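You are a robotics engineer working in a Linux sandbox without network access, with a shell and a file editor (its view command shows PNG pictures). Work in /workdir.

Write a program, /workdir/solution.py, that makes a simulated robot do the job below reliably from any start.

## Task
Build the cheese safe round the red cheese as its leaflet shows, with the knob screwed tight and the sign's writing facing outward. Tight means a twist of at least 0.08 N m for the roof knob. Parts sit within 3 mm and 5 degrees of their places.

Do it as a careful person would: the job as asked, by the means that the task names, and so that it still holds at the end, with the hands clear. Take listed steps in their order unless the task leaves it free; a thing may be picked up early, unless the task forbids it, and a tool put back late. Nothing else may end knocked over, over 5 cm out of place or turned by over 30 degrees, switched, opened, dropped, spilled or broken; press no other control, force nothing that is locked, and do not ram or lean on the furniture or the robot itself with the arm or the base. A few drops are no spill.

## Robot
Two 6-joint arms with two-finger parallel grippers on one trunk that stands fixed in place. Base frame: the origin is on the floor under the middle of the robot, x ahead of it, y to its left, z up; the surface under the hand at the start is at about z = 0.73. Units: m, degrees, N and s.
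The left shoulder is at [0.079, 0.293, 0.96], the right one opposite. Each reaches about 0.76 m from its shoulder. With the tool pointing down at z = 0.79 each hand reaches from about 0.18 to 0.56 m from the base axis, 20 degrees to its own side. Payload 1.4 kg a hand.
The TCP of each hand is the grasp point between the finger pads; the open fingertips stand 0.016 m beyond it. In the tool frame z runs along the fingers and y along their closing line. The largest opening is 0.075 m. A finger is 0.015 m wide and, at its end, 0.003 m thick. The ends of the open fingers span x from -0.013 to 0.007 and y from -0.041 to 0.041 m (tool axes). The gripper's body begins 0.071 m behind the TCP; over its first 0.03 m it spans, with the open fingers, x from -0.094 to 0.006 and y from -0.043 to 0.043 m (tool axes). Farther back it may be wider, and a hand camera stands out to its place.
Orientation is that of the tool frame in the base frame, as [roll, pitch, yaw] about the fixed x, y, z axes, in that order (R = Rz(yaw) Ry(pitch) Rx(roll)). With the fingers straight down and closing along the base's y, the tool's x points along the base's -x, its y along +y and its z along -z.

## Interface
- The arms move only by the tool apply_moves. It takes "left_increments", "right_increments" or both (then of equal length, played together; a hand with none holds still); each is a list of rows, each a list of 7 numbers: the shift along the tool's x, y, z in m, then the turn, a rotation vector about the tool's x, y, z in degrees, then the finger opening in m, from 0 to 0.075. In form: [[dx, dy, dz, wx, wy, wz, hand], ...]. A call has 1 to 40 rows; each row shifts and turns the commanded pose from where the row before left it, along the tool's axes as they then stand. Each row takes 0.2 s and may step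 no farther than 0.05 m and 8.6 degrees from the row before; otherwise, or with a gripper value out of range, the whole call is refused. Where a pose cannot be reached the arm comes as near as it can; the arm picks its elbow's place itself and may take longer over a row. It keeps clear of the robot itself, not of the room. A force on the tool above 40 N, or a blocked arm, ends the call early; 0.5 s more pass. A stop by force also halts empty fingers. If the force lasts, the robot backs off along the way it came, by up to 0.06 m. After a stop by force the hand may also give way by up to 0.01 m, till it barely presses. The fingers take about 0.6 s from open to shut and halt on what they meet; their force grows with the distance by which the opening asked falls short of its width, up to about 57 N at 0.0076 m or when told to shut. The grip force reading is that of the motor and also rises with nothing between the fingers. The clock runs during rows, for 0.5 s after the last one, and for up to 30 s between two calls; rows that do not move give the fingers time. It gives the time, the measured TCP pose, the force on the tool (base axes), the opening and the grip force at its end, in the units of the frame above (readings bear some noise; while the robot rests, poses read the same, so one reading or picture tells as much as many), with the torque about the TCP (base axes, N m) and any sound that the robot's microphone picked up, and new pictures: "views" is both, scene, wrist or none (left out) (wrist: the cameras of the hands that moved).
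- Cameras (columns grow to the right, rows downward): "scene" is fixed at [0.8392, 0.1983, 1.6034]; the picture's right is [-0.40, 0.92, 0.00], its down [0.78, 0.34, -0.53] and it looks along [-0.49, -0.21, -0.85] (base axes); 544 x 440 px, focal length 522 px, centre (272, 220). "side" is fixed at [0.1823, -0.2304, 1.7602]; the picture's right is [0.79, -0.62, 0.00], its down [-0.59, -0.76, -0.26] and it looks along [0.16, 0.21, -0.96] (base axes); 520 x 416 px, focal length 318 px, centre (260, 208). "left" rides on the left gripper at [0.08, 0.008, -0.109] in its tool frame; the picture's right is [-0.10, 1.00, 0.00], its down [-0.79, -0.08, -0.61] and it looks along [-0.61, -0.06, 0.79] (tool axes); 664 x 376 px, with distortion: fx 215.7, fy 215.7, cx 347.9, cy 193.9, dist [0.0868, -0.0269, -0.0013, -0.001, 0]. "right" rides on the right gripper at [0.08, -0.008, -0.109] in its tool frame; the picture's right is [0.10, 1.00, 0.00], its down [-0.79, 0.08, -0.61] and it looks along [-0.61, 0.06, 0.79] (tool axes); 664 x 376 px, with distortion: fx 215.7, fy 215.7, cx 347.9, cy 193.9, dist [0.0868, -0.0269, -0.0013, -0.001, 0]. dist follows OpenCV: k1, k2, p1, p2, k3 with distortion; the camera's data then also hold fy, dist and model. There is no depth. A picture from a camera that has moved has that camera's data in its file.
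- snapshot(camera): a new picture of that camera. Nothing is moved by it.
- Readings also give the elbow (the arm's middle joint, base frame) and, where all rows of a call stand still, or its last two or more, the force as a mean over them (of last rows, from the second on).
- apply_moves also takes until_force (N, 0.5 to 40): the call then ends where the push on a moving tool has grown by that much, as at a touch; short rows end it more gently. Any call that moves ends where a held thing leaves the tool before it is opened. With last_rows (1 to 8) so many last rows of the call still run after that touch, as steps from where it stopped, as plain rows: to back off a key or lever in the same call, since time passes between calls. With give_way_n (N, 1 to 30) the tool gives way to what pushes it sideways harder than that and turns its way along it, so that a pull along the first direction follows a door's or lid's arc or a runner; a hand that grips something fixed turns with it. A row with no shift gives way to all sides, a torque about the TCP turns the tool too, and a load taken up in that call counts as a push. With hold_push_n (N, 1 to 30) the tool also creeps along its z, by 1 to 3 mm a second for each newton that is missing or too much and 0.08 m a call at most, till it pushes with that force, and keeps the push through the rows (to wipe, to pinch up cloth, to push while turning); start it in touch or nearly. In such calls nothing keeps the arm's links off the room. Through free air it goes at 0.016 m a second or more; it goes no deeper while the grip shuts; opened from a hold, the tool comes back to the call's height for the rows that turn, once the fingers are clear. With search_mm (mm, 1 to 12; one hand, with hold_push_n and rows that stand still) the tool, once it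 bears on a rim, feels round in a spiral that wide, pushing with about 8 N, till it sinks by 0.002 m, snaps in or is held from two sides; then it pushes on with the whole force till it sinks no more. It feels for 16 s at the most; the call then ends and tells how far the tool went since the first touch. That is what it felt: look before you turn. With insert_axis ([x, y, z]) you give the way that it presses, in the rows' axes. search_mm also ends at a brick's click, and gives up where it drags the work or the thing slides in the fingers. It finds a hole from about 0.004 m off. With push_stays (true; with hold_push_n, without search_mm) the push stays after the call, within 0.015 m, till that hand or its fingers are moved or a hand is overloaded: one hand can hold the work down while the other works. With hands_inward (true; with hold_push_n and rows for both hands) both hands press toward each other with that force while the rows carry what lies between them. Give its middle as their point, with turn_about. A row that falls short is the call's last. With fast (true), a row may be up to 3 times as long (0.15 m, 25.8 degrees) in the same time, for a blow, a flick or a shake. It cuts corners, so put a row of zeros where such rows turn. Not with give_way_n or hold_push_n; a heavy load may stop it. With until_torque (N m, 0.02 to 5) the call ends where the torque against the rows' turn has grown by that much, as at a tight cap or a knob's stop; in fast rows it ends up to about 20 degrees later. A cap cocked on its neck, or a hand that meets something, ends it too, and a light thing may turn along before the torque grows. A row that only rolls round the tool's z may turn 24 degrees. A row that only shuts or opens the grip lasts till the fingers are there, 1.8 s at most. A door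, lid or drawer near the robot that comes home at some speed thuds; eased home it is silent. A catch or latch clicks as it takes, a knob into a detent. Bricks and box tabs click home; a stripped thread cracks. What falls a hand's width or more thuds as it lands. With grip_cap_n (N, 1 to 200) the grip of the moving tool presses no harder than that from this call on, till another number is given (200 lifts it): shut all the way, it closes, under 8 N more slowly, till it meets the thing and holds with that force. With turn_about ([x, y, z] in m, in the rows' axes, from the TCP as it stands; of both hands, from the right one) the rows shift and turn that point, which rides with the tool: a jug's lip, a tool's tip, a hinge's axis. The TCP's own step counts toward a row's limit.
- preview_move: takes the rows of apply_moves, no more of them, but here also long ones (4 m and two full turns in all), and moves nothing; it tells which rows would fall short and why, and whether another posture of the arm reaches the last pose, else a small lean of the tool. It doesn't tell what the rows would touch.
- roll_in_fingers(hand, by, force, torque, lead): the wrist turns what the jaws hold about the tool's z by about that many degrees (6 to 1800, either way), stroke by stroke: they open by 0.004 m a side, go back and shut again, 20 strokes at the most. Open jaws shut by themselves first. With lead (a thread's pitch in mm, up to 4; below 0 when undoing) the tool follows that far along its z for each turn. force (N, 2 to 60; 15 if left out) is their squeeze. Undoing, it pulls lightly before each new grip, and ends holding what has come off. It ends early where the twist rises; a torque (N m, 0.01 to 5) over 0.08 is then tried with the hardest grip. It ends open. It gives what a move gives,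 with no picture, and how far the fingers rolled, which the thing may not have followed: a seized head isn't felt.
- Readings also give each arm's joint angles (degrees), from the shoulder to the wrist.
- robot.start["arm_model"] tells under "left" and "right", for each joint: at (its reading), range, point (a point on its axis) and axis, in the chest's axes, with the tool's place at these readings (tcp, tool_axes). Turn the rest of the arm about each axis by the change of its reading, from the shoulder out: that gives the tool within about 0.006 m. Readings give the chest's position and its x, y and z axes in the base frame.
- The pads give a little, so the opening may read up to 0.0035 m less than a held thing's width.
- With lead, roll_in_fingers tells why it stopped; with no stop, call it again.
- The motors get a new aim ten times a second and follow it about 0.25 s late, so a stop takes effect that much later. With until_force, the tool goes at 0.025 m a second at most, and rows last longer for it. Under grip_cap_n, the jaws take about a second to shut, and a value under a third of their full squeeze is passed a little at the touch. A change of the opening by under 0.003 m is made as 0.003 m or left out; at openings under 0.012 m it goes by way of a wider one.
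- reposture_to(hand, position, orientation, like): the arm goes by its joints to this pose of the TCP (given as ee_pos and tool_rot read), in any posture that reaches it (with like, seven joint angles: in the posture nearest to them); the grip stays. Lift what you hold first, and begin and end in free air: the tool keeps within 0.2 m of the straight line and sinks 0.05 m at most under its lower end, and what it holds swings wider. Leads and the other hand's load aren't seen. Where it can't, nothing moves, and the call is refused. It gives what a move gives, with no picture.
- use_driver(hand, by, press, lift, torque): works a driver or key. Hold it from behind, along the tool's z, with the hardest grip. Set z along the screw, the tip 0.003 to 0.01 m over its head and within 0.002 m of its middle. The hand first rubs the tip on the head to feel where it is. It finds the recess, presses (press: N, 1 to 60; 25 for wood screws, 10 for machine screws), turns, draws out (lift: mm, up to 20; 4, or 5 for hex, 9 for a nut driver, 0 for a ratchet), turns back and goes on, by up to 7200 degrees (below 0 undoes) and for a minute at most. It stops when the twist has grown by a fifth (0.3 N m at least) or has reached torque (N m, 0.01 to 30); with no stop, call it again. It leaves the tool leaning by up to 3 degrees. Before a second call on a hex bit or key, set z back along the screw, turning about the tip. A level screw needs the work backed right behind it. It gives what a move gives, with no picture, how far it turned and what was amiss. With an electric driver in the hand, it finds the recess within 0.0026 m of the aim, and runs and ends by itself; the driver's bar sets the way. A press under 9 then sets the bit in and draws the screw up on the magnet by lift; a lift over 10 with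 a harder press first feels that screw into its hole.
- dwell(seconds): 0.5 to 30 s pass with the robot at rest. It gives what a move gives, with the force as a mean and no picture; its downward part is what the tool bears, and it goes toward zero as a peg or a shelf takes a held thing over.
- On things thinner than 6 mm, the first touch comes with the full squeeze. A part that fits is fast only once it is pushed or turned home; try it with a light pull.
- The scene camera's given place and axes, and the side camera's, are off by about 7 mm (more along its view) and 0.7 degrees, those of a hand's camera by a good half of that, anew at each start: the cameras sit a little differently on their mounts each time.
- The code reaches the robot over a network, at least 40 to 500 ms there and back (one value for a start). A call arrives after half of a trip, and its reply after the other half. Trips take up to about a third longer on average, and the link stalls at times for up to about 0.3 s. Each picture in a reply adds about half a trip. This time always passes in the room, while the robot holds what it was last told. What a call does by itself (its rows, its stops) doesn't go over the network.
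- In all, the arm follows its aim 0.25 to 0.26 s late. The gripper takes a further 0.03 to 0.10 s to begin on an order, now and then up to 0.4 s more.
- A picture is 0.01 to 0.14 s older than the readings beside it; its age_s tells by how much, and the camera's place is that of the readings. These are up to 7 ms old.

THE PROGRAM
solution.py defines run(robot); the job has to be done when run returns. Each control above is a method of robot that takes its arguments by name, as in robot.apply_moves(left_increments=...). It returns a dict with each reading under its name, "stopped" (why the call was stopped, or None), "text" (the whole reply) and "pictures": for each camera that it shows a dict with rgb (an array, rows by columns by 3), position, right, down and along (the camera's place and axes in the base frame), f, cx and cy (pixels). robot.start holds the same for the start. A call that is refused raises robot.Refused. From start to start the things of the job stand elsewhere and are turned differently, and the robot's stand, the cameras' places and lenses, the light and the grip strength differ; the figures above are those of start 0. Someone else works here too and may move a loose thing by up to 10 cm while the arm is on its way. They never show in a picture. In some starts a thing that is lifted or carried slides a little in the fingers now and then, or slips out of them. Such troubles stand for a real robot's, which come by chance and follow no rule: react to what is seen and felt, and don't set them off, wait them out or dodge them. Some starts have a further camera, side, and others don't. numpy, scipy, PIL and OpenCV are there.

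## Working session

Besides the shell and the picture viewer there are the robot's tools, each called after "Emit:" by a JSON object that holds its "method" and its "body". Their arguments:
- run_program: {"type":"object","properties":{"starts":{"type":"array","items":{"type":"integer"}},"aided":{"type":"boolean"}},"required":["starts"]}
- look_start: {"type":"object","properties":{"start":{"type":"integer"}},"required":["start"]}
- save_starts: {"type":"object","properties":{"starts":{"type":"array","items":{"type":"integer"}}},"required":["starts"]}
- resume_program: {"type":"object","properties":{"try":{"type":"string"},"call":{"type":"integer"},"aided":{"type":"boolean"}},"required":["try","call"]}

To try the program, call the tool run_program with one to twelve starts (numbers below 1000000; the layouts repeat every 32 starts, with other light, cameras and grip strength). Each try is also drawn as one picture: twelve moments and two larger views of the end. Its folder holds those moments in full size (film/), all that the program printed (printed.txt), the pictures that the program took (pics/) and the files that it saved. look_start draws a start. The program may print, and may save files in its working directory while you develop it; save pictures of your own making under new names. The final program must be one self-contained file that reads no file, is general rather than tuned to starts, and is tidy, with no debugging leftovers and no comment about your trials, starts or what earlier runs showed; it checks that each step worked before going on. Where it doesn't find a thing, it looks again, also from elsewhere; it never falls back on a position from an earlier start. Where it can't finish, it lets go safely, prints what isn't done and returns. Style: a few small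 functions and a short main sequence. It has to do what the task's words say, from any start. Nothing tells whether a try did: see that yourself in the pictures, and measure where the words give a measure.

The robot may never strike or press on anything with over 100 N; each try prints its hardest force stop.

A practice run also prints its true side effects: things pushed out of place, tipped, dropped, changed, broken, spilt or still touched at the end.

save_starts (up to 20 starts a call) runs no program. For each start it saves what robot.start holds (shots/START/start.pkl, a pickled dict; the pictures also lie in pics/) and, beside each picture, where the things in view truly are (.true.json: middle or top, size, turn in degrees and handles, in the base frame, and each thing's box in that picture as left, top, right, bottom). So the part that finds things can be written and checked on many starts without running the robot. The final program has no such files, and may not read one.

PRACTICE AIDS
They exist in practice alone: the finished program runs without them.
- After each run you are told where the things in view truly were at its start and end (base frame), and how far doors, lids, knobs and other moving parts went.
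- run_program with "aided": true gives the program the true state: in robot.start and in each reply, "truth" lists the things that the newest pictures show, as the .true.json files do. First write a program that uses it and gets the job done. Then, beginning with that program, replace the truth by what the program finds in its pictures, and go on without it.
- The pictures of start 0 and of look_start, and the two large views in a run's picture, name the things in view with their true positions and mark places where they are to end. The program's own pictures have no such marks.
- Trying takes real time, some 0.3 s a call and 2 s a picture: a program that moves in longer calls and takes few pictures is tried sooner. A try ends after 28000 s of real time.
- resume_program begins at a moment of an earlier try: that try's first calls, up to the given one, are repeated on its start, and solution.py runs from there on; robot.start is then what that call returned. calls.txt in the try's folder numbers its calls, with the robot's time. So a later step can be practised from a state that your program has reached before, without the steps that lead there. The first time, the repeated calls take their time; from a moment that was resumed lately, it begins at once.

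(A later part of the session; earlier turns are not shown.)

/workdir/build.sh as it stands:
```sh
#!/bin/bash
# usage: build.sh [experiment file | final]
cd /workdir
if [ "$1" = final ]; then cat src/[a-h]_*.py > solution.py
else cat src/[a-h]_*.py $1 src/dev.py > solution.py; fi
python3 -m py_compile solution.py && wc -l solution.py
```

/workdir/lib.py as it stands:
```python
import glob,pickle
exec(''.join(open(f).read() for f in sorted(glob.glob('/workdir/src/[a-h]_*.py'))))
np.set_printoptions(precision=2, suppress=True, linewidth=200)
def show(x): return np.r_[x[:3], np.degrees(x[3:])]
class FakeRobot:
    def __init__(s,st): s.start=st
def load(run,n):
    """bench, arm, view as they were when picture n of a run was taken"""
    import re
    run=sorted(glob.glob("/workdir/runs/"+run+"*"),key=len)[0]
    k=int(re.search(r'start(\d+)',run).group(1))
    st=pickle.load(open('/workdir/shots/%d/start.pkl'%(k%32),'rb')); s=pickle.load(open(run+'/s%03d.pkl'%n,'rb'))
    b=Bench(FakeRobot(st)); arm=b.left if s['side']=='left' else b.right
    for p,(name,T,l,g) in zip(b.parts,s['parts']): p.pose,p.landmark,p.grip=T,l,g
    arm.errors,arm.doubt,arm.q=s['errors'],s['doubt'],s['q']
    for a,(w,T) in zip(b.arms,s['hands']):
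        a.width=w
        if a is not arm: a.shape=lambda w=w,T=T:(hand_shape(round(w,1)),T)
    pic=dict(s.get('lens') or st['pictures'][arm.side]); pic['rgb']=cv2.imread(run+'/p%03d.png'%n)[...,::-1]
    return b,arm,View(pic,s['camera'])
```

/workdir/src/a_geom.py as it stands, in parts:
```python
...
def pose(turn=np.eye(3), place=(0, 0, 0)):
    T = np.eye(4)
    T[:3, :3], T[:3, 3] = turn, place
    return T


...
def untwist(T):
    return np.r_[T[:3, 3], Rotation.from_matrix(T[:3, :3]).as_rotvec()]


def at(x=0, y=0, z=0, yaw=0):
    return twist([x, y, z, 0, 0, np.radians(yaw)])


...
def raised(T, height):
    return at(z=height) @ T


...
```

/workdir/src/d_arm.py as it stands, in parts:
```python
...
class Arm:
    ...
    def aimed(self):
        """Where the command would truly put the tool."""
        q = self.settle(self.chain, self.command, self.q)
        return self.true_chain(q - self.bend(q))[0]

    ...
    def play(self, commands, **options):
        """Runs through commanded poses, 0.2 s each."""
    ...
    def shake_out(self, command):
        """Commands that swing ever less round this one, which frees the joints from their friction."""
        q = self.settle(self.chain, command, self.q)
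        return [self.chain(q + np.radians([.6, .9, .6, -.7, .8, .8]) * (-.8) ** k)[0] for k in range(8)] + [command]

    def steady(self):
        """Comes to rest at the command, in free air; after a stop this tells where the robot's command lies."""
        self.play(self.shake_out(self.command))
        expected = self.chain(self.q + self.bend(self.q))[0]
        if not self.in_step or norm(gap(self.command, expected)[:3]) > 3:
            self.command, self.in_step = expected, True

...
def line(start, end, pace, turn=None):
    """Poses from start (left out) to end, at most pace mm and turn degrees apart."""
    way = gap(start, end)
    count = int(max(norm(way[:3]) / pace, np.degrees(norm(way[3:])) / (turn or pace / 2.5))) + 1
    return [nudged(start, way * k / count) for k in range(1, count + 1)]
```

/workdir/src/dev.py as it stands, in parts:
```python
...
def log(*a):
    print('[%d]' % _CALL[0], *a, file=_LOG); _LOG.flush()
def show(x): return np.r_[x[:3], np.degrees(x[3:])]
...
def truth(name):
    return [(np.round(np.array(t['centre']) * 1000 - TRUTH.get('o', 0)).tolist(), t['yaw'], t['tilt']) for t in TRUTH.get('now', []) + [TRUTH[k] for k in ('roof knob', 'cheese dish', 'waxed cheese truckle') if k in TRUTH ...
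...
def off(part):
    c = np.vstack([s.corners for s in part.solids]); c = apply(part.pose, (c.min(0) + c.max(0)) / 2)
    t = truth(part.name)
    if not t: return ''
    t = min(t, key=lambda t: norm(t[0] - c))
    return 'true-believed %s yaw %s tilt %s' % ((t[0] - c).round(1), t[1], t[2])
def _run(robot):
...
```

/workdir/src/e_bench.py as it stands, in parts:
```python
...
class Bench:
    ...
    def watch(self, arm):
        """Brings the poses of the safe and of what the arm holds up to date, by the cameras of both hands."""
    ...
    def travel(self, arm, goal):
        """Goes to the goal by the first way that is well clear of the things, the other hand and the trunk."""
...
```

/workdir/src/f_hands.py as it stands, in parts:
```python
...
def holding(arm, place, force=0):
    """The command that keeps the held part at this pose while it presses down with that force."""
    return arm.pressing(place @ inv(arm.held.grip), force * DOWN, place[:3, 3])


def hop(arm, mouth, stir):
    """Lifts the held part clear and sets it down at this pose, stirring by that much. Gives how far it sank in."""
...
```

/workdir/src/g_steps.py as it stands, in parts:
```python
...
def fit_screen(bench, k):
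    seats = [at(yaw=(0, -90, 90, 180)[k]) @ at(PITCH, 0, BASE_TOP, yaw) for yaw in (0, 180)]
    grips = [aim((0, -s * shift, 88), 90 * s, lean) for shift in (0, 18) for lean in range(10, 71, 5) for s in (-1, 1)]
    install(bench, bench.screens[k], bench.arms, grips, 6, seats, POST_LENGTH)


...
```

View /workdir/v/a.png

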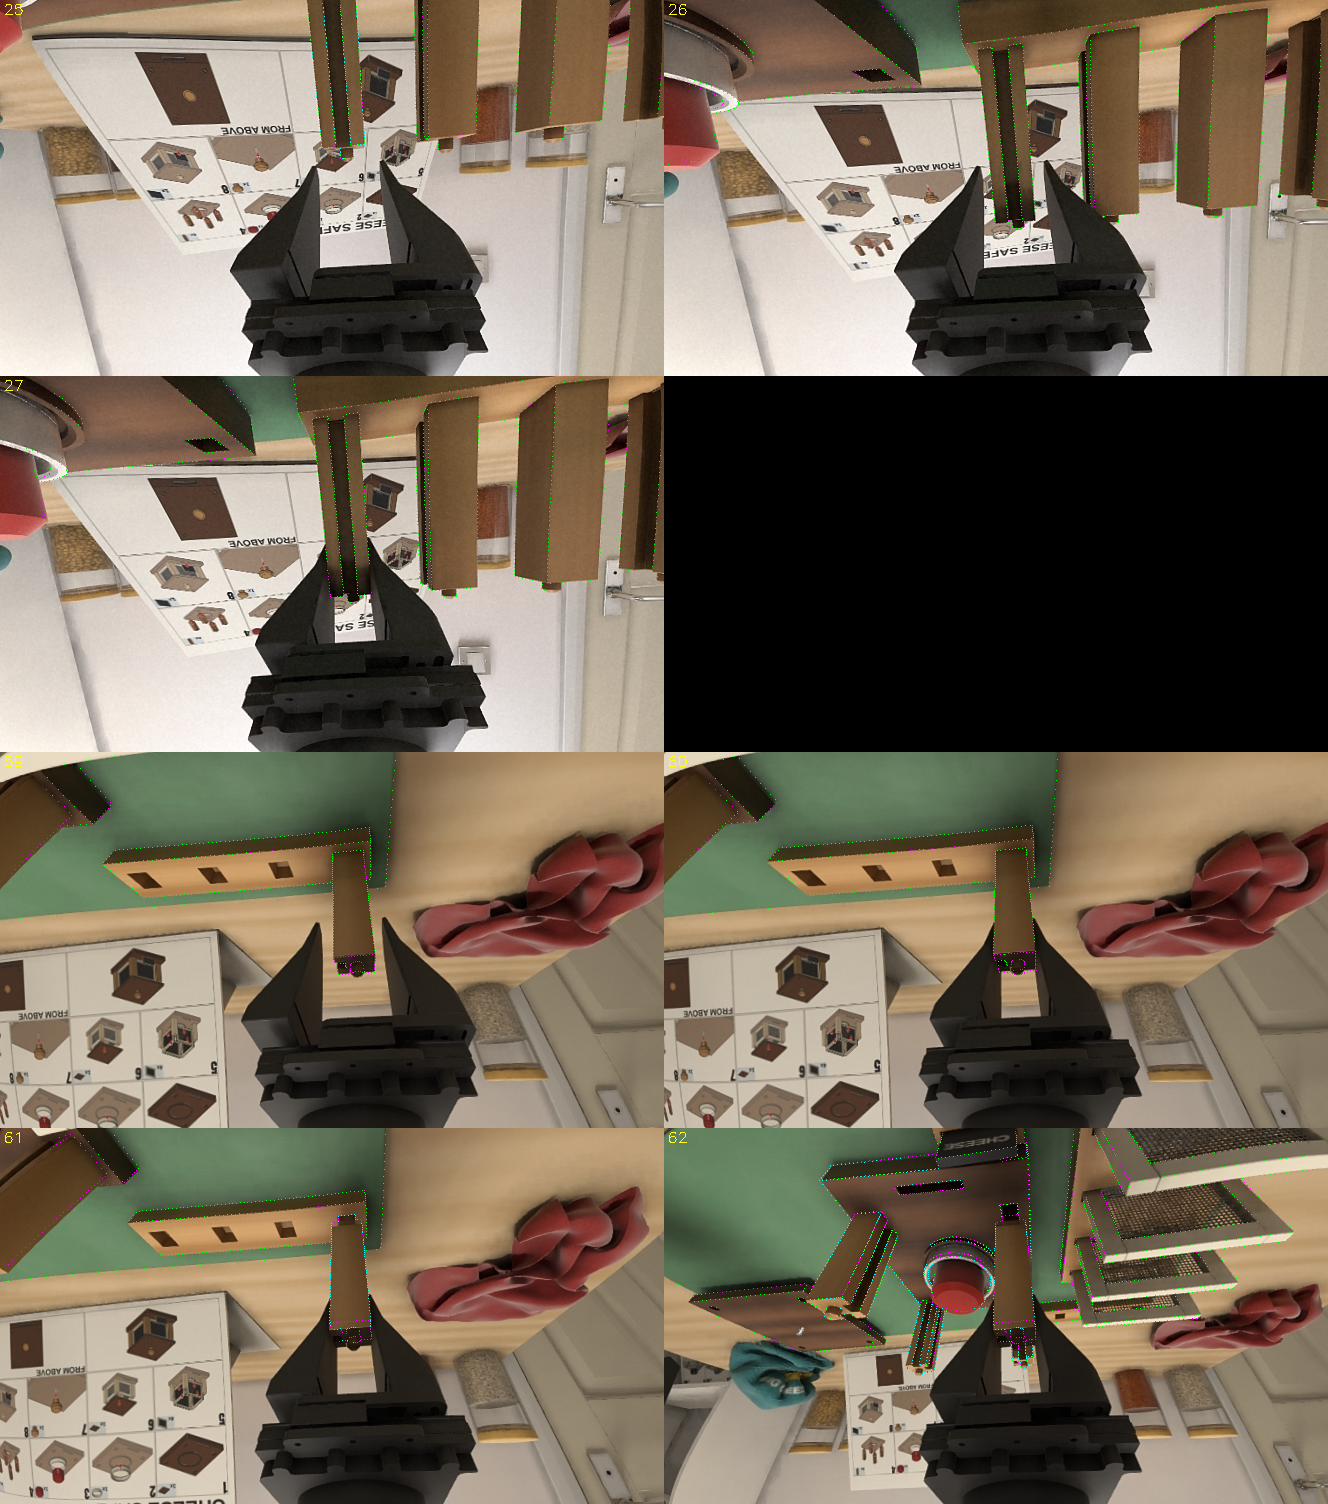

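```bash
cd /workdir && python3 - <<'E'
import pickle,numpy as np
np.set_printoptions(precision=2,suppress=True,linewidth=200)
R=pickle.load(open('runs/024_start16/rec.pkl','rb'))
for r in R:
    if 79<=r[5]<=92: print(r[5],r[0],np.degrees(r[1]),np.degrees(r[2]-r[1]),r[3])
for s in (13,16,24,31):
    R=pickle.load(open('runs/024_start%d/rec.pkl'%s,'rb'))
    for side in ('left','right'):
        d=np.array([np.degrees(r[2]-r[1]) for r in R if r[0]==side and r[2] is not None and r[7]>20 and abs(r[8])<3])
        if len(d)>10: print(s,side,len(d),np.percentile(d,8,axis=0),np.percentile(d,92,axis=0))
E
cat dry.py | head -80; cat dr.sh
```

```text
79 left [ 35.03  66.04  37.2   37.31  49.57 -38.81] [ 0.24 -0.54  0.01 -0.54  0.46 -0.27] [ 6.  -4.1  0. ]
80 left [ 35.17  65.76  36.92  37.42  50.12 -39.15] [ 0.1  -0.25  0.26 -0.64 -0.09  0.07] [ 1.3 -0.8 -0.1]
83 left [ 35.68  68.82  36.52  33.76  50.8  -37.91] [-0.08  0.37 -0.41  3.    0.67  0.22] [ 9.1 -7.   1.2]
84 left [ 35.64  68.17  38.59  32.36  50.15 -37.65] [-0.01  1.91  0.74  2.93  2.1  -0.05] [ 8.7 -5.1  4.7]
85 left [ 35.51  67.81  39.11  32.04  50.15 -37.55] [ 0.09  0.61 -0.29  0.6   0.58 -0.14] [-6.7  4.7  0.2]
86 left [ 35.56  67.9   38.89  32.34  50.48 -37.47] [ 0.04  0.52 -0.07  0.3   0.24 -0.23] [-1.3  0.7  0.2]
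88 left [ 35.21  69.26  33.26  40.69  50.79 -38.39] [-0.14  0.17 -1.13 -0.64  0.15  0.05] [-13.1   9.   -4.3]
89 left [ 35.56  60.07  40.14  38.75  51.53 -34.96] [-0.28  1.02  1.85 -1.63  0.66  0.13] [ 8.  -4.1  2.3]
90 left [ 35.61  59.82  41.25  37.35  51.6  -34.49] [-0.33  1.26  0.73 -0.21  0.58 -0.35] [ 2.8 -2.2  0.5]
91 right [-10.82   9.91 118.4   23.64  67.52 -38.9 ] [ 0.2  -0.45  0.3  -0.44  0.49  0.3 ] [-0.2  0.  -0.4]
92 right [-10.89   7.28 111.73  33.65  67.52 -38.91] [ 0.11 -0.7  -0.36  0.29  0.02  0.06] [-3.   0.8 -3. ]
13 left 70 [-0.19 -0.72 -0.42 -2.93 -1.69 -0.45] [0.23 0.56 2.13 0.37 0.29 0.3 ]
13 right 43 [-0.29 -0.48 -0.56 -0.43 -0.46 -0.27] [0.09 0.57 0.43 0.39 0.14 0.41]
16 left 83 [-0.25 -0.44 -0.47 -0.68 -0.27 -0.41] [0.17 0.63 0.65 0.31 0.2  0.33]
16 right 174 [-0.16 -0.38 -0.79 -0.57 -0.21 -0.31] [0.16 0.52 0.46 0.49 0.61 0.56]
24 left 104 [-0.12 -0.4  -0.78 -0.68 -0.18 -0.24] [0.18 0.68 0.68 0.71 0.32 0.29]
24 right 89 [-0.12 -0.45 -0.51 -0.35 -0.21 -0.18] [0.16 0.45 0.44 0.48 0.31 0.15]
31 left 70 [-0.39 -0.45 -1.09 -0.3  -0.42 -0.43] [0.11 0.7  0.19 0.85 0.3  0.18]
31 right 46 [-0.22 -0.52 -0.45 -0.41 -0.38 -0.26] [0.18 0.48 0.44 0.23 0.32 0.4 ]
# dry run: ideal robot, no pictures.  dry.py start [start ...]
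import os,sys,json,time,traceback
from lib import *
import lib
G=lib.__dict__
V=[False]
def log(*a):
    if V[0] or str(a[0]).startswith(('grip','drag','park')) and a[0]!='gripped' or a[0]=='travel' and a[2]!='spare 0.0': print('  ',*a)
G['log']=log; G['truth']=lambda n:''
class Fake:
    Refused=RuntimeError
    def __init__(s,k):
        s.start=pickle.load(open('shots/%d/start.pkl'%k,'rb')); s.state=dict(s.start); s.t=0; s.pics=0; s.shut={}
    def apply_moves(s,**o):
        for arm in s.b.arms:
            rows=o.get(arm.side+'_increments')
            if not rows: continue
            assert len(rows)<=40
            for r in rows:
                assert norm(r[:3])<=.05 and norm(r[3:6])<=8.6 and 0<=r[6]<=.075,r
            s.t+=.2*len(rows)+.8
            T=arm.command; q=arm.q; A=T
            for r in rows[::-1]: A=A@inv(twist(np.r_[np.array(r[:3])*1000,np.radians(r[3:6])]))
            for r in rows:
                A=A@twist(np.r_[np.array(r[:3])*1000,np.radians(r[3:6])]); q=arm.settle(arm.chain,A,q) if q is not None else None
            if q is None: q=arm.joints_for(inv(arm.board@twist(arm.errors[:6]))@T,-10)
            d=arm.side+'_'
            w=rows[-1][6]
            if w==0:
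                f=sys._getframe()
                while f and 'width' not in f.f_locals: f=f.f_back
                w=s.state[d+'grip_width'] if arm.held else f.f_locals['width']/1000 if f else .031 if o.get('grip_cap_n')==25 else 0
            s.state.update({d+'moment':0,d+'ee_pos':T[:3,3]/1000,d+'tool_rot':Rotation.from_matrix(T[:3,:3]).as_euler('xyz',degrees=True),d+'joint angles':np.degrees(np.insert(q,2,0)),d+'grip_width':w})
        return dict(s.state,stopped=None,text='')
class F: match=1; count=999; twist=np.zeros(6); move=np.eye(4); doubt=np.eye(6)*1e-4
class Vw: located=True
def look(b,arm,view=None): b.robot.pics+=1; return Vw()
Bench.look=look; Bench.refit=lambda *a,**k:F(); Bench.follow=lambda *a:1; Bench.find_board=lambda *a:True
if 'dry_patch' in sys.modules or glob.glob('dry_patch.py'): exec(open('dry_patch.py').read())
for k in sys.argv[1:]:
    if k=='-v': V[0]=True; continue
    k=int(k); r=Fake(k); b=r.b=Bench(r)
    tr={}
    for f in glob.glob('shots/%d/pics/*.true.json'%k):
        d=json.load(open(f))
        for t in d['things']: tr[t['name']]=t
    o=np.array(tr['green work board']['centre'])*[1000,1000,0]+[45,-12,730]
    for a in b.arms: a.board=at(*o+eval(os.environ.get('OFF','[0,0,0]')))
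    for p in b.parts: p.weight=0
    r.truth={n:(np.array(t['centre'])*1000-o,t) for n,t in tr.items()}
    print('start',k,o); t0=time.time()
    for name,step,*d in STEPS+[('clear',clear_hands)]:
        if V[0]: print('==',name)
        try: step(b,*d)
        except Failed as e:
            if 'come tight' in str(e): continue
            print('   FAILED',name,e); V[0] and traceback.print_exc(); break
    print('   sim %.0f s, %d pictures, cpu %.0f s'%(r.t,r.pics,time.time()-t0))
#!/bin/bash
export OMP_NUM_THREADS=1
python3 /workdir/dry.py "$@" 2>&1 | cut -c1-200 | sed 's/[0-9]\{8,\}//; s/grip \(.\)[a-z]* \(.\)[a-z]* \[[^m]*merit /\1\2/; s/grip sweep//' | tr '\n' ' ' | sed 's/start/\nstart/g; s/  */ /g'; echo
```

```bash
cd /workdir && cat > x1.py <<'E'

def leans():
    return [int(t[2]) for t in truth('post')]

def exp(bench):
    global insert
    def trial(bench, arm, host, seat, depth):
        part = arm.held
        bench.travel(arm, raised(host.pose @ seat, depth + 15) @ inv(part.grip))
        for variant in 'ABC':
            arm.play(line(arm.command, holding(arm, raised(host.pose @ seat, depth + 11)), 8)); arm.steady(); bench.watch(arm)
            for x, y in [(0, 0), (1.3, 0), (-1.3, 0), (2.6, 0), (-2.6, 0), (4, 0), (-4, 0), (0, 2), (0, -2), (0, 4), (0, -4)]:
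                home = host.pose @ seat
                mouth = home @ at(x, y, depth)
                top = holding(arm, raised(mouth, 11))
                if variant == 'C':
                    sunk = hop(arm, mouth, 3); a = None
                else:
                    arm.play(line(arm.command, top, 8) + arm.shake_out(top) + [holding(arm, T) for T in line(raised(mouth, 11), raised(mouth, -2), 3)])
                    a = untwist(inv(home @ at(z=depth)) @ part.pose)[:3]
                    low = raised(mouth, -14)
                    circle = [holding(arm, at(3 * np.cos(t), 3 * np.sin(t)) @ low) for t in np.arange(0, 7, 1.2) if variant == 'B']
                    arm.play([holding(arm, T) for T in line(raised(mouth, -2), low, 3)] + circle + [holding(arm, low)])
                    sunk = mouth[2, 3] - part.pose[2, 3]
                log('X', variant, (x, y), a, show(untwist(inv(home @ at(z=depth)) @ part.pose)), leans(), off(part))
                if sunk > 5 and variant != 'C' and abs(x) != 1.3:
                    for z in (60, -12):
                        arm.play([holding(arm, T) for T in line(arm.aimed() @ part.grip, raised(home, z), 7)])
                        log('X   down', show(untwist(inv(home) @ part.pose)), leans(), off(part))
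                    arm.play([holding(arm, T) for T in line(raised(home, -12), raised(home, depth + 11), 10)])
        raise SystemError
    insert = trial
    fit_screen(bench, 1)

OPT = dict(resume='/workdir/runs/024_start13/ck_screen_2.pkl', steps=[('exp', exp)])
E
./build.sh x1.py
```

```text
1467 solution.py
```

Emit:
{"method": "resume_program", "body": {"try": "024_start13", "call": 181, "aided": true}}

```text
start 13: the program ran to its end; ended at 753 s after 97 calls; force stops 0; side effects: safe screen2 is still touched; picture: runs/025_start13/film.png
truly, at the start (base frame, m): corner post middle [0.555, 0.235, 0.802], turned -90.0 degrees; corner post middle [0.555, 0.177, 0.802], turned 0.0 degrees; corner post middle [0.555, 0.119, 0.802], turned -90.0 degrees; corner post middle [0.555, 0.061, 0.802], turned -180.0 degrees; fly screen middle [0.315, 0.18, 0.79], turned -90.0 degrees; fly screen middle [0.361, 0.18, 0.79], turned -90.0 degrees; fly screen middle [0.407, 0.18, 0.79], turned -90.0 degrees; fly screen middle [0.453, 0.18, 0.79], turned -90.0 degrees; cheese dish middle [0.34, -0.225, 0.75], turned -90.0 degrees; waxed cheese truckle middle [0.284, -0.405, 0.757], turned 2.0 degrees; cheese safe roof middle [0.515, -0.29, 0.763], turned -90.0 degrees; slate sign middle [0.31, 0.045, 0.765], turned -90.0 degrees; roof knob middle [0.263, 0.067, 0.745], turned -80.0 degrees; cheese safe base middle [0.474, -0.072, 0.754], turned -90.0 degrees; green work board middle [0.44, -0.06, 0.745], turned -90.0 degrees
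truly, at the end (base frame, m): corner post middle [0.39, 0.026, 0.808], turned -89.0 degrees; corner post middle [0.391, -0.098, 0.808], turned 0.0 degrees; corner post middle [0.515, 0.027, 0.808], turned -180.0 degrees; corner post middle [0.516, -0.098, 0.808], turned 89.0 degrees; fly screen middle [0.315, 0.18, 0.79], turned -90.0 degrees; fly screen middle [0.361, 0.18, 0.79], turned -90.0 degrees; fly screen middle [0.459, -0.098, 0.906], turned 1.0 degrees; fly screen middle [0.515, -0.035, 0.811], turned -89.0 degrees; cheese dish middle [0.453, -0.038, 0.774], turned -93.0 degrees; waxed cheese truckle middle [0.454, -0.036, 0.789], turned 3.0 degrees; cheese safe roof middle [0.515, -0.29, 0.763], turned -90.0 degrees; slate sign middle [0.31, 0.045, 0.765], turned -90.0 degrees; roof knob middle [0.263, 0.067, 0.745], turned -80.0 degrees; cheese safe base middle [0.442, -0.036, 0.754], turned -90.0 degrees; green work board middle [0.44, -0.06, 0.745], turned -90.0 degrees; cheese safe leaflet middle [0.772, -0.071, 0.863], turned -85.0 degrees
^^^^
  File "solution.py", line 1302, in attempt
    step(bench, *details)
    ~~~~^^^^^^^^^^^^^^^^^
  File "solution.py", line 1350, in exp
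    fit_screen(bench, 1)
    ~~~~~~~~~~^^^^^^^^^^
  File "solution.py", line 1176, in fit_screen
    install(bench, bench.screens[k], bench.arms, grips, 6, seats, POST_LENGTH)
    ~~~~~~~^^^^^^^^^^^^^^^^^^^^^^^^^^^^^^^^^^^^^^^^^^^^^^^^^^^^^^^^^^^^^^^^^^^
  File "solution.py", line 1067, in install
    insert(bench, arm, host, seat, depth)
    ~~~~~~^^^^^^^^^^^^^^^^^^^^^^^^^^^^^^^
  File "solution.py", line 1348, in trial
    raise SystemError
SystemError
```

```bash
cd /workdir; grep "\] X\|follow" runs/025_start13/dev.log | sed 's/  */ /g; s/\(\.[0-9]\)[0-9]*/\1/g; s/true-believed/tb/' | cut -c1-190
```

```text
[192] follow 4 screen m 0.6 [ 0.8 0.1 0.0 0.1 -0.0 0.3] tb [-0.3 -0.7 0.2] yaw -90.0 tilt 0 0.6/109 0.6/115 0.5/130 0.5/141 0.6/106 0.5/135
[197] follow 5 screen m 0.6 [ 2.0 -0.4 0.5 0.0 -0.1 -0.1] tb [-1.3 1.4 -0.2] yaw 0.0 tilt 0 0.6/246 0.6/245 0.5/258 0.5/268 0.6/243 0.6/240
[199] X A (0, 0) [-0.2 -0.2 -0.0] [ 0.1 -0.3 -13.5 0.0 -0.1 -0.1] [0, 0, 0, 0] tb [-2.5 0.4 0.4] yaw 1.0 tilt 1
[200] X down [ 0.7 -0.8 62.7 0.1 -0.0 -0.0] [0, 0, 0, 0] tb [-2. -0.2 0.1] yaw 1.0 tilt 0
[201] X down [-0.1 -1.1 -0.7 -0.0 0.0 -0.1] [0, 0, 0, 0] tb [-2.1 -0.3 0.6] yaw 1.0 tilt 0
[204] X A (1.3, 0) [0.1 0.1 0.1] [ 0.8 -1.0 -11.6 -0.0 0.1 0.0] [0, 0, 0, 0] tb [-2.2 -0.5 0.4] yaw 1.0 tilt 0
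[206] X A (-1.3, 0) [-1.9 -0.0 -0.4] [-7.1 -4.8 0.6 -1.2 1.5 -0.0] [0, 4, 0, 0] tb [-1.1 0.3 0.2] yaw 1.0 tilt 2
[208] X A (2.6, 0) [ 1.3 -0.8 -0.1] [ 1.7 -0.3 -12.1 -0.0 0.1 -0.0] [0, 0, 0, 0] tb [-2.4 -0.4 0. ] yaw 1.0 tilt 0
[209] X down [-0.9 -0.9 67.3 -0.2 0.4 -0.1] [0, 1, 0, 0] tb [-0.9 0.1 0.5] yaw 1.0 tilt 1
[210] X down [-0.3 -0.9 -0.7 -0.2 0.2 -0.0] [0, 0, 0, 0] tb [-1.8 0.8 0.5] yaw 1.0 tilt 0
[213] X A (-2.6, 0) [-3.6 -1.6 0.8] [-10.8 -5.8 0.9 -1.4 1.9 0.0] [0, 4, 0, 0] tb [-2. -0.4 -0.1] yaw 1.0 tilt 3
[215] X A (4, 0) [ 3.8 -1.1 1.6] [ 0. -7.6 0.0 -1.6 1.0 0.3] [0, 0, 2, 4] tb [-1.5 -0.5 0.8] yaw 1.0 tilt 2
[217] X A (-4, 0) [-5.0 -1.2 0.6] [-10.4 -6.0 0.5 -1.3 1.6 0.1] [0, 3, 0, 0] tb [-2.2 -0.5 0.3] yaw 1.0 tilt 2
[219] X A (0, 2) [-0.3 1.6 0.0] [ -0.9 0.5 -10.7 -0.1 0.1 0.1] [0, 1, 0, 1] tb [-2.5 -0.7 -0.4] yaw 1.0 tilt 0
[220] X down [-0.5 -1.1 65.8 -0.3 0.3 0.1 ] [0, 2, 0, 1] tb [-3. -1.2 -0.1] yaw 1.0 tilt 0
[221] X down [ 0.3 -0.9 -0.0 -0.3 0.0 -0.0] [0, 0, 0, 0] tb [-2.7 -0.8 -0.1] yaw 1.0 tilt 0
[224] X A (0, -2) [-1.4 -3.6 0.3] [-7.4 -8.5 0.7 -1.4 1.7 0.0] [0, 5, 0, 1] tb [-2.6 -0.6 0.1] yaw 1.0 tilt 2
[226] X A (0, 4) [-0.5 3.5 0.2] [-6.4 -2.2 1.4 -1.4 1.6 0.0] [0, 5, 0, 0] tb [-2.3 -1.5 0.4] yaw 1.0 tilt 2
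[228] X A (0, -4) [-1.1 -5.6 0.4] [ -6.0 -11.4 -0.0 -1.6 1.5 0.3 ] [0, 0, 2, 5] tb [-2.3 -0.9 -0.1] yaw 1.0 tilt 2
[232] follow 7 screen m 0.6 [ 0.9 -0.0 -0.1 0.0 0.2 0.0] tb [-3.5 1.2 0.4] yaw 1.0 tilt 0 0.6/239 0.6/242 0.5/250 0.5/257 0.6/242 0.6/241
[234] X B (0, 0) [ 0.9 0.0 -3.3] [ -0.3 -1.0 -12.4 -0.1 0.1 -0.0] [0, 1, 0, 0] tb [-3. -0.2 0.1] yaw 1.0 tilt 0
[235] X down [-0.0 -0.4 62.0 -0.0 0.0 -0.1] [0, 0, 0, 0] tb [-3.5 0.7 0.6] yaw 1.0 tilt 0
[236] X down [ 0.5 -1.7 -0.7 -0.2 -0.0 -0.1] [0, 0, 0, 0] tb [-3.5 0.2 0.5] yaw 1.0 tilt 0
[239] X B (1.3, 0) [ 2.1 -0.5 -4.7] [ 1.0 -1.0 -13.4 -0.1 0.2 -0.0] [0, 0, 0, 0] tb [-3. 0.3 0.2] yaw 1.0 tilt 1
[241] X B (-1.3, 0) [ 0.6 -1.7 -3.2] [ 0.1 0.3 -15.2 0.1 -0.1 -0.0] [0, 0, 0, 0] tb [-2.9 0.6 0. ] yaw 1.0 tilt 0
[243] X B (2.6, 0) [ 1.8 -2.4 -0.0] [-0.1 -8. -0.4 -2.0 0.8 0.4] [0, 0, 2, 4] tb [-2.4 -0.1 0.2] yaw 1.0 tilt 2
[245] X B (-2.6, 0) [-3.2 -1.9 0.2] [-9.5 -6.9 0.9 -2.0 1.7 -0.0] [0, 6, 0, 0] tb [-2.6 0.6 0.9] yaw 1.0 tilt 3
[247] X B (4, 0) [ 3.3 -1.3 0.2] [ 0.1 -7.3 1.8 -1.9 1.2 0.0] [0, 4, 0, 2] tb [-2.8 0.4 -0. ] yaw 1.0 tilt 2
[249] X B (-4, 0) [-5.0 -2.4 0.0] [-10.7 -8.0 1.5 -2.0 2.0 0.0] [0, 5, 0, 0] tb [-3.6 -0.6 0.3] yaw 1.0 tilt 3
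[251] X B (0, 2) [ 0.4 1.2 -2.9] [ -0.3 -0.2 -11.6 -0.3 0.2 -0.0] [0, 1, 0, 0] tb [-4.1 -0.3 0.4] yaw 1.0 tilt 0
[252] X down [ 0.0 -0.8 64.9 -0.4 0.2 0.0] [0, 1, 0, 0] tb [-4.6 -0.6 -0.2] yaw 1.0 tilt 1
[253] X down [ 0.8 -0.9 -0.6 -0.3 -0.0 -0.0] [0, 0, 0, 0] tb [-3.6 -0.1 0.4] yaw 1.0 tilt 0
[256] X B (0, -2) [ 0.0 -2.7 -1.7] [ 0.0 -3.7 -12.1 -0.0 0.2 0.1] [0, 1, 0, 1] tb [-3.8 -0.7 -1.1] yaw 1.0 tilt 1
[257] X down [ 1.6 -0.3 57.7 0.2 -0.1 0.0] [0, 0, 0, 1] tb [-2.6 0. -0. ] yaw 1.0 tilt 1
[258] X down [ 0.6 -1.7 -0.6 -0.2 0.2 -0.0] [0, 0, 0, 0] tb [-3.5 -0.1 0.4] yaw 1.0 tilt 0
[261] X B (0, 4) [-0.1 2.0 0.0] [-4.9 -2.7 1.7 -1.7 1.5 0.1 ] [0, 5, 0, 0] tb [-2.5 0.2 0. ] yaw 1.0 tilt 2
[263] X B (0, -4) [-0.8 -6.0 -0.0] [ -2.8 -12.2 -0.7 -2.0 1.0 0.3] [0, 0, 3, 4] tb [-3.7 -0.7 0.6] yaw 1.0 tilt 2
[267] follow 9 screen m 0.6 [-0.5 0.0 -0.1 0.0 0.2 0.0] tb [-3. 0.4 0.2] yaw 1.0 tilt 0 0.6/243 0.6/243 0.5/250 0.5/259 0.6/245 0.5/240
[268] X C (0, 0) None [ 1.6 -0.9 -1.4 -0.1 -0.3 0.2] [0, 0, 0, 0] tb [-3.4 -0.4 1.2] yaw 1.0 tilt 0
[269] X C (1.3, 0) None [ 1.8 -1.5 -1.6 -0.4 -0.0 -0.0] [0, 0, 0, 0] tb [-2.8 -0.7 1.4] yaw 1.0 tilt 1
[270] X C (-1.3, 0) None [ 5.1 8.2 -20.6 2.2 -1.8 -0.1] [0, 5, 0, 0] tb [-3.1 0.5 0.3] yaw 1.0 tilt 3
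[271] X C (2.6, 0) None [ 3.3 -1.9 -1.5 -0.3 -0.2 -0.0] [0, 0, 0, 0] tb [-3.2 -1. 1.3] yaw 1.0 tilt 0
[272] X C (-2.6, 0) None [-3.2 -0.2 -0.5 -0.1 0.0 0.0] [0, 0, 0, 0] tb [-1.8 0.3 0.3] yaw 1.0 tilt 1
[273] X C (4, 0) None [ 4.1 -0.3 -0.7 -0.1 -0.1 0.0] [0, 0, 0, 0] tb [-1.7 1. 0.4] yaw 1.0 tilt 0
[274] X C (-4, 0) None [-4.5 -1.4 -1.2 -0.1 0.1 -0.0] [0, 0, 0, 1] tb [-3. -0.5 0.9] yaw 1.0 tilt 1
[275] X C (0, 2) None [ 5.0 8.9 -19.4 1.8 -1.3 -0.2] [0, 5, 0, 0] tb [-2.1 0.3 0.1] yaw 1.0 tilt 2
[276] X C (0, -2) None [ 1.2 -3.3 -1.3 -0.2 -0.0 -0.0] [0, 0, 0, 0] tb [-2.8 -1.2 1.1] yaw 1.0 tilt 0
[277] X C (0, 4) None [ 0.3 4.7 -1.7 0.4 -0.2 -0.0] [0, 0, 0, 0] tb [-3.3 0. 0.5] yaw 1.0 tilt 1
[278] X C (0, -4) None [-0.2 -5.4 -0.8 -0.5 -0.3 -0.0] [0, 0, 0, 1] tb [-2.7 0.5 0.6] yaw 1.0 tilt 0
```

```bash
cd /workdir && grep "stroke\|sweep" runs/024_start16/dev.log | sed 's/  */ /g; s/true-believed/tb/' | cut -c1-170 | head -34; python3 pv.py 024_start16 100-107 -c 2 | head; grep -n "picture" runs/024_start16/dev.log | sed -n '100,112p'
```

```text
[358] stroke knob [-0.02 -0.33 17.69] tb [-0.1 -0.2 -0.3] yaw 22.0 tilt 0 [-61.37 69.3 -0.27 0.04 -0.03 -1.66]
[358] grip sweep right 15 112 -49
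[369] stroke [-1.71 -0.05 -2.4 0.25 0.31 0.88] [-0.1, 0.1, 0.07] 30.8
[376] stroke [-1.83 0.66 -1.69 0.27 0.31 0.87] [-0.09, 0.12, 0.1] 30.8
[383] stroke [-1.9 0.33 -3.01 0.42 0.44 0.87] [0.07, -0.08, 0.08] 30.8
[389] stroke [-1.36 0.13 -2.52 0.07 0.36 0.52] [0.09, -0.07, 0.09] 30.599999999999998
[394] stroke knob [ 0.01 -0.29 15.93] tb [ 0.7 -0.2 -0.4] yaw 99.0 tilt 0 [-62.02 69.31 -0.44 0.09 -0.08 -2.07]
[400] stroke [-1.11 -0.07 -1.97 0.06 0.25 0.71] [-0.02, 0.01, 0.1] 30.599999999999998
[407] stroke [-0.48 -0.15 -1.64 0.02 0.3 0.89] [-0.04, -0.01, 0.05] 30.599999999999998
[413] stroke [-0.15 -1.41 0.47 -0.19 -0.19 1.04] [-0.12, 0.11, 0.06] 30.599999999999998
[420] stroke [-0.3 -1.3 0.95 -0.26 -0.13 0.82] [-0.11, 0.09, 0.12] 30.8
[425] stroke knob [-0.01 -0.29 14.2 ] tb [-0.2 -0.2 0.5] yaw 177.0 tilt 0 [-62.04 68.63 -0.57 0.17 -0.11 -1.88]
[431] stroke [ 0.32 -1.01 -0.66 0.31 0.09 0.67] [-0.02, -0.04, 0.0] 30.8
[438] stroke [ 0.14 0.42 2.89 0.09 -0.53 0.74] [-0.14, 0.17, 0.08] 30.599999999999998
[445] stroke [ 0.83 -0.66 -2.68 -0.1 0.09 0.38] [0.06, -0.19, 0.06] 30.599999999999998
[452] stroke [-0.35 1.03 -2.14 -0.11 0.09 0.57] [0.09, -0.11, 0.05] 30.599999999999998
[457] stroke knob [ 0.03 -0.25 12.37] tb [0.6 0.8 0.4] yaw -106.0 tilt 0 [-61.86 68.65 -0.63 0.18 -0.13 -2.08]
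[462] stroke [-0.06 -0.36 -1.89 0.07 0.05 0.43] [-0.06, 0.0, 0.08] 30.599999999999998
[468] stroke [-0.37 2.06 -2.48 0.02 0.42 2.65] [0.09, 0.06, 0.49] 30.599999999999998
[474] stroke [-0.94 1.51 -1.08 -0.04 0.34 2.85] [0.04, -0.03, 0.46] 30.8
[480] stroke [-0.99 2.29 -2.06 -0.04 0.47 2.32] [0.05, -0.07, 0.48] 30.8
[485] stroke knob [ 0.06 -0.23 11.97] tb [ 0.1 0. -0.4] yaw 20.0 tilt 0 [-61.51 69.37 -0.51 0.19 -0.09 -2.54]
[490] stroke [-1.26 1.88 -0.6 0.21 0.18 3.08] [-0.02, 0.05, 0.43] 30.8
[496] stroke [-1.83 1.27 -1.54 0.2 0.5 2.93] [0.04, -0.03, 0.48] 30.8
[502] stroke [-1.48 1.57 -1.18 -0.02 0.44 2.71] [0.03, -0.04, 0.42] 30.8
[508] stroke [-1.9 1.86 -1.1 -0.23 0.37 2.69] [0.13, -0.08, 0.49] 30.8
[513] stroke knob [ 0.06 -0.23 12.02] tb [ 1.1 -0.2 -0.5] yaw 20.0 tilt 0 [-61.45 69.66 -0.43 0.22 -0.08 -2.91]
[518] stroke stop 118.7625259140781 [-0.05, 0.01, -0.02] 1.6 tb [-5.9 0.8 0.5] yaw 22.0 tilt 1
[528] stroke knob [ 0.06 -0.25 12.26] tb [-0.6 1.1 -1. ] yaw 21.0 tilt 0 [-61.59 68.54 -0.2 0.28 -0.17 -1.9 ]
[528] grip sweep right 15 119 -56
[541] stroke stop 151.218256479539 [-0.02, 0.0, 0.01] 0.0 tb [-5.6 5.1 0. ] yaw 22.0 tilt 1
[551] stroke knob [ 0.06 -0.26 12.2 ] tb [-1.1 1. -0.8] yaw 21.0 tilt 0 [-61.12 69.78 -0.25 0.3 -0.13 -1.99]
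[551] grip sweep right 15 112 -56
[563] stroke [-1.17 0.59 -2.44 -0.08 0.48 1.5 ] [0.1, 0.0, 0.34] 30.8
803:[312] picture 100 left
817:[317] picture 101 right
820:[318] picture 102 left
837:[324] picture 103 right
840:[325] picture 104 left
856:[331] picture 105 right
862:[332] picture 106 left
869:[334] picture 107 right
877:[337] picture 108 right
884:[340] picture 109 right
888:[342] picture 110 right
899:[347] picture 111 right
902:[348] picture 112 left
```

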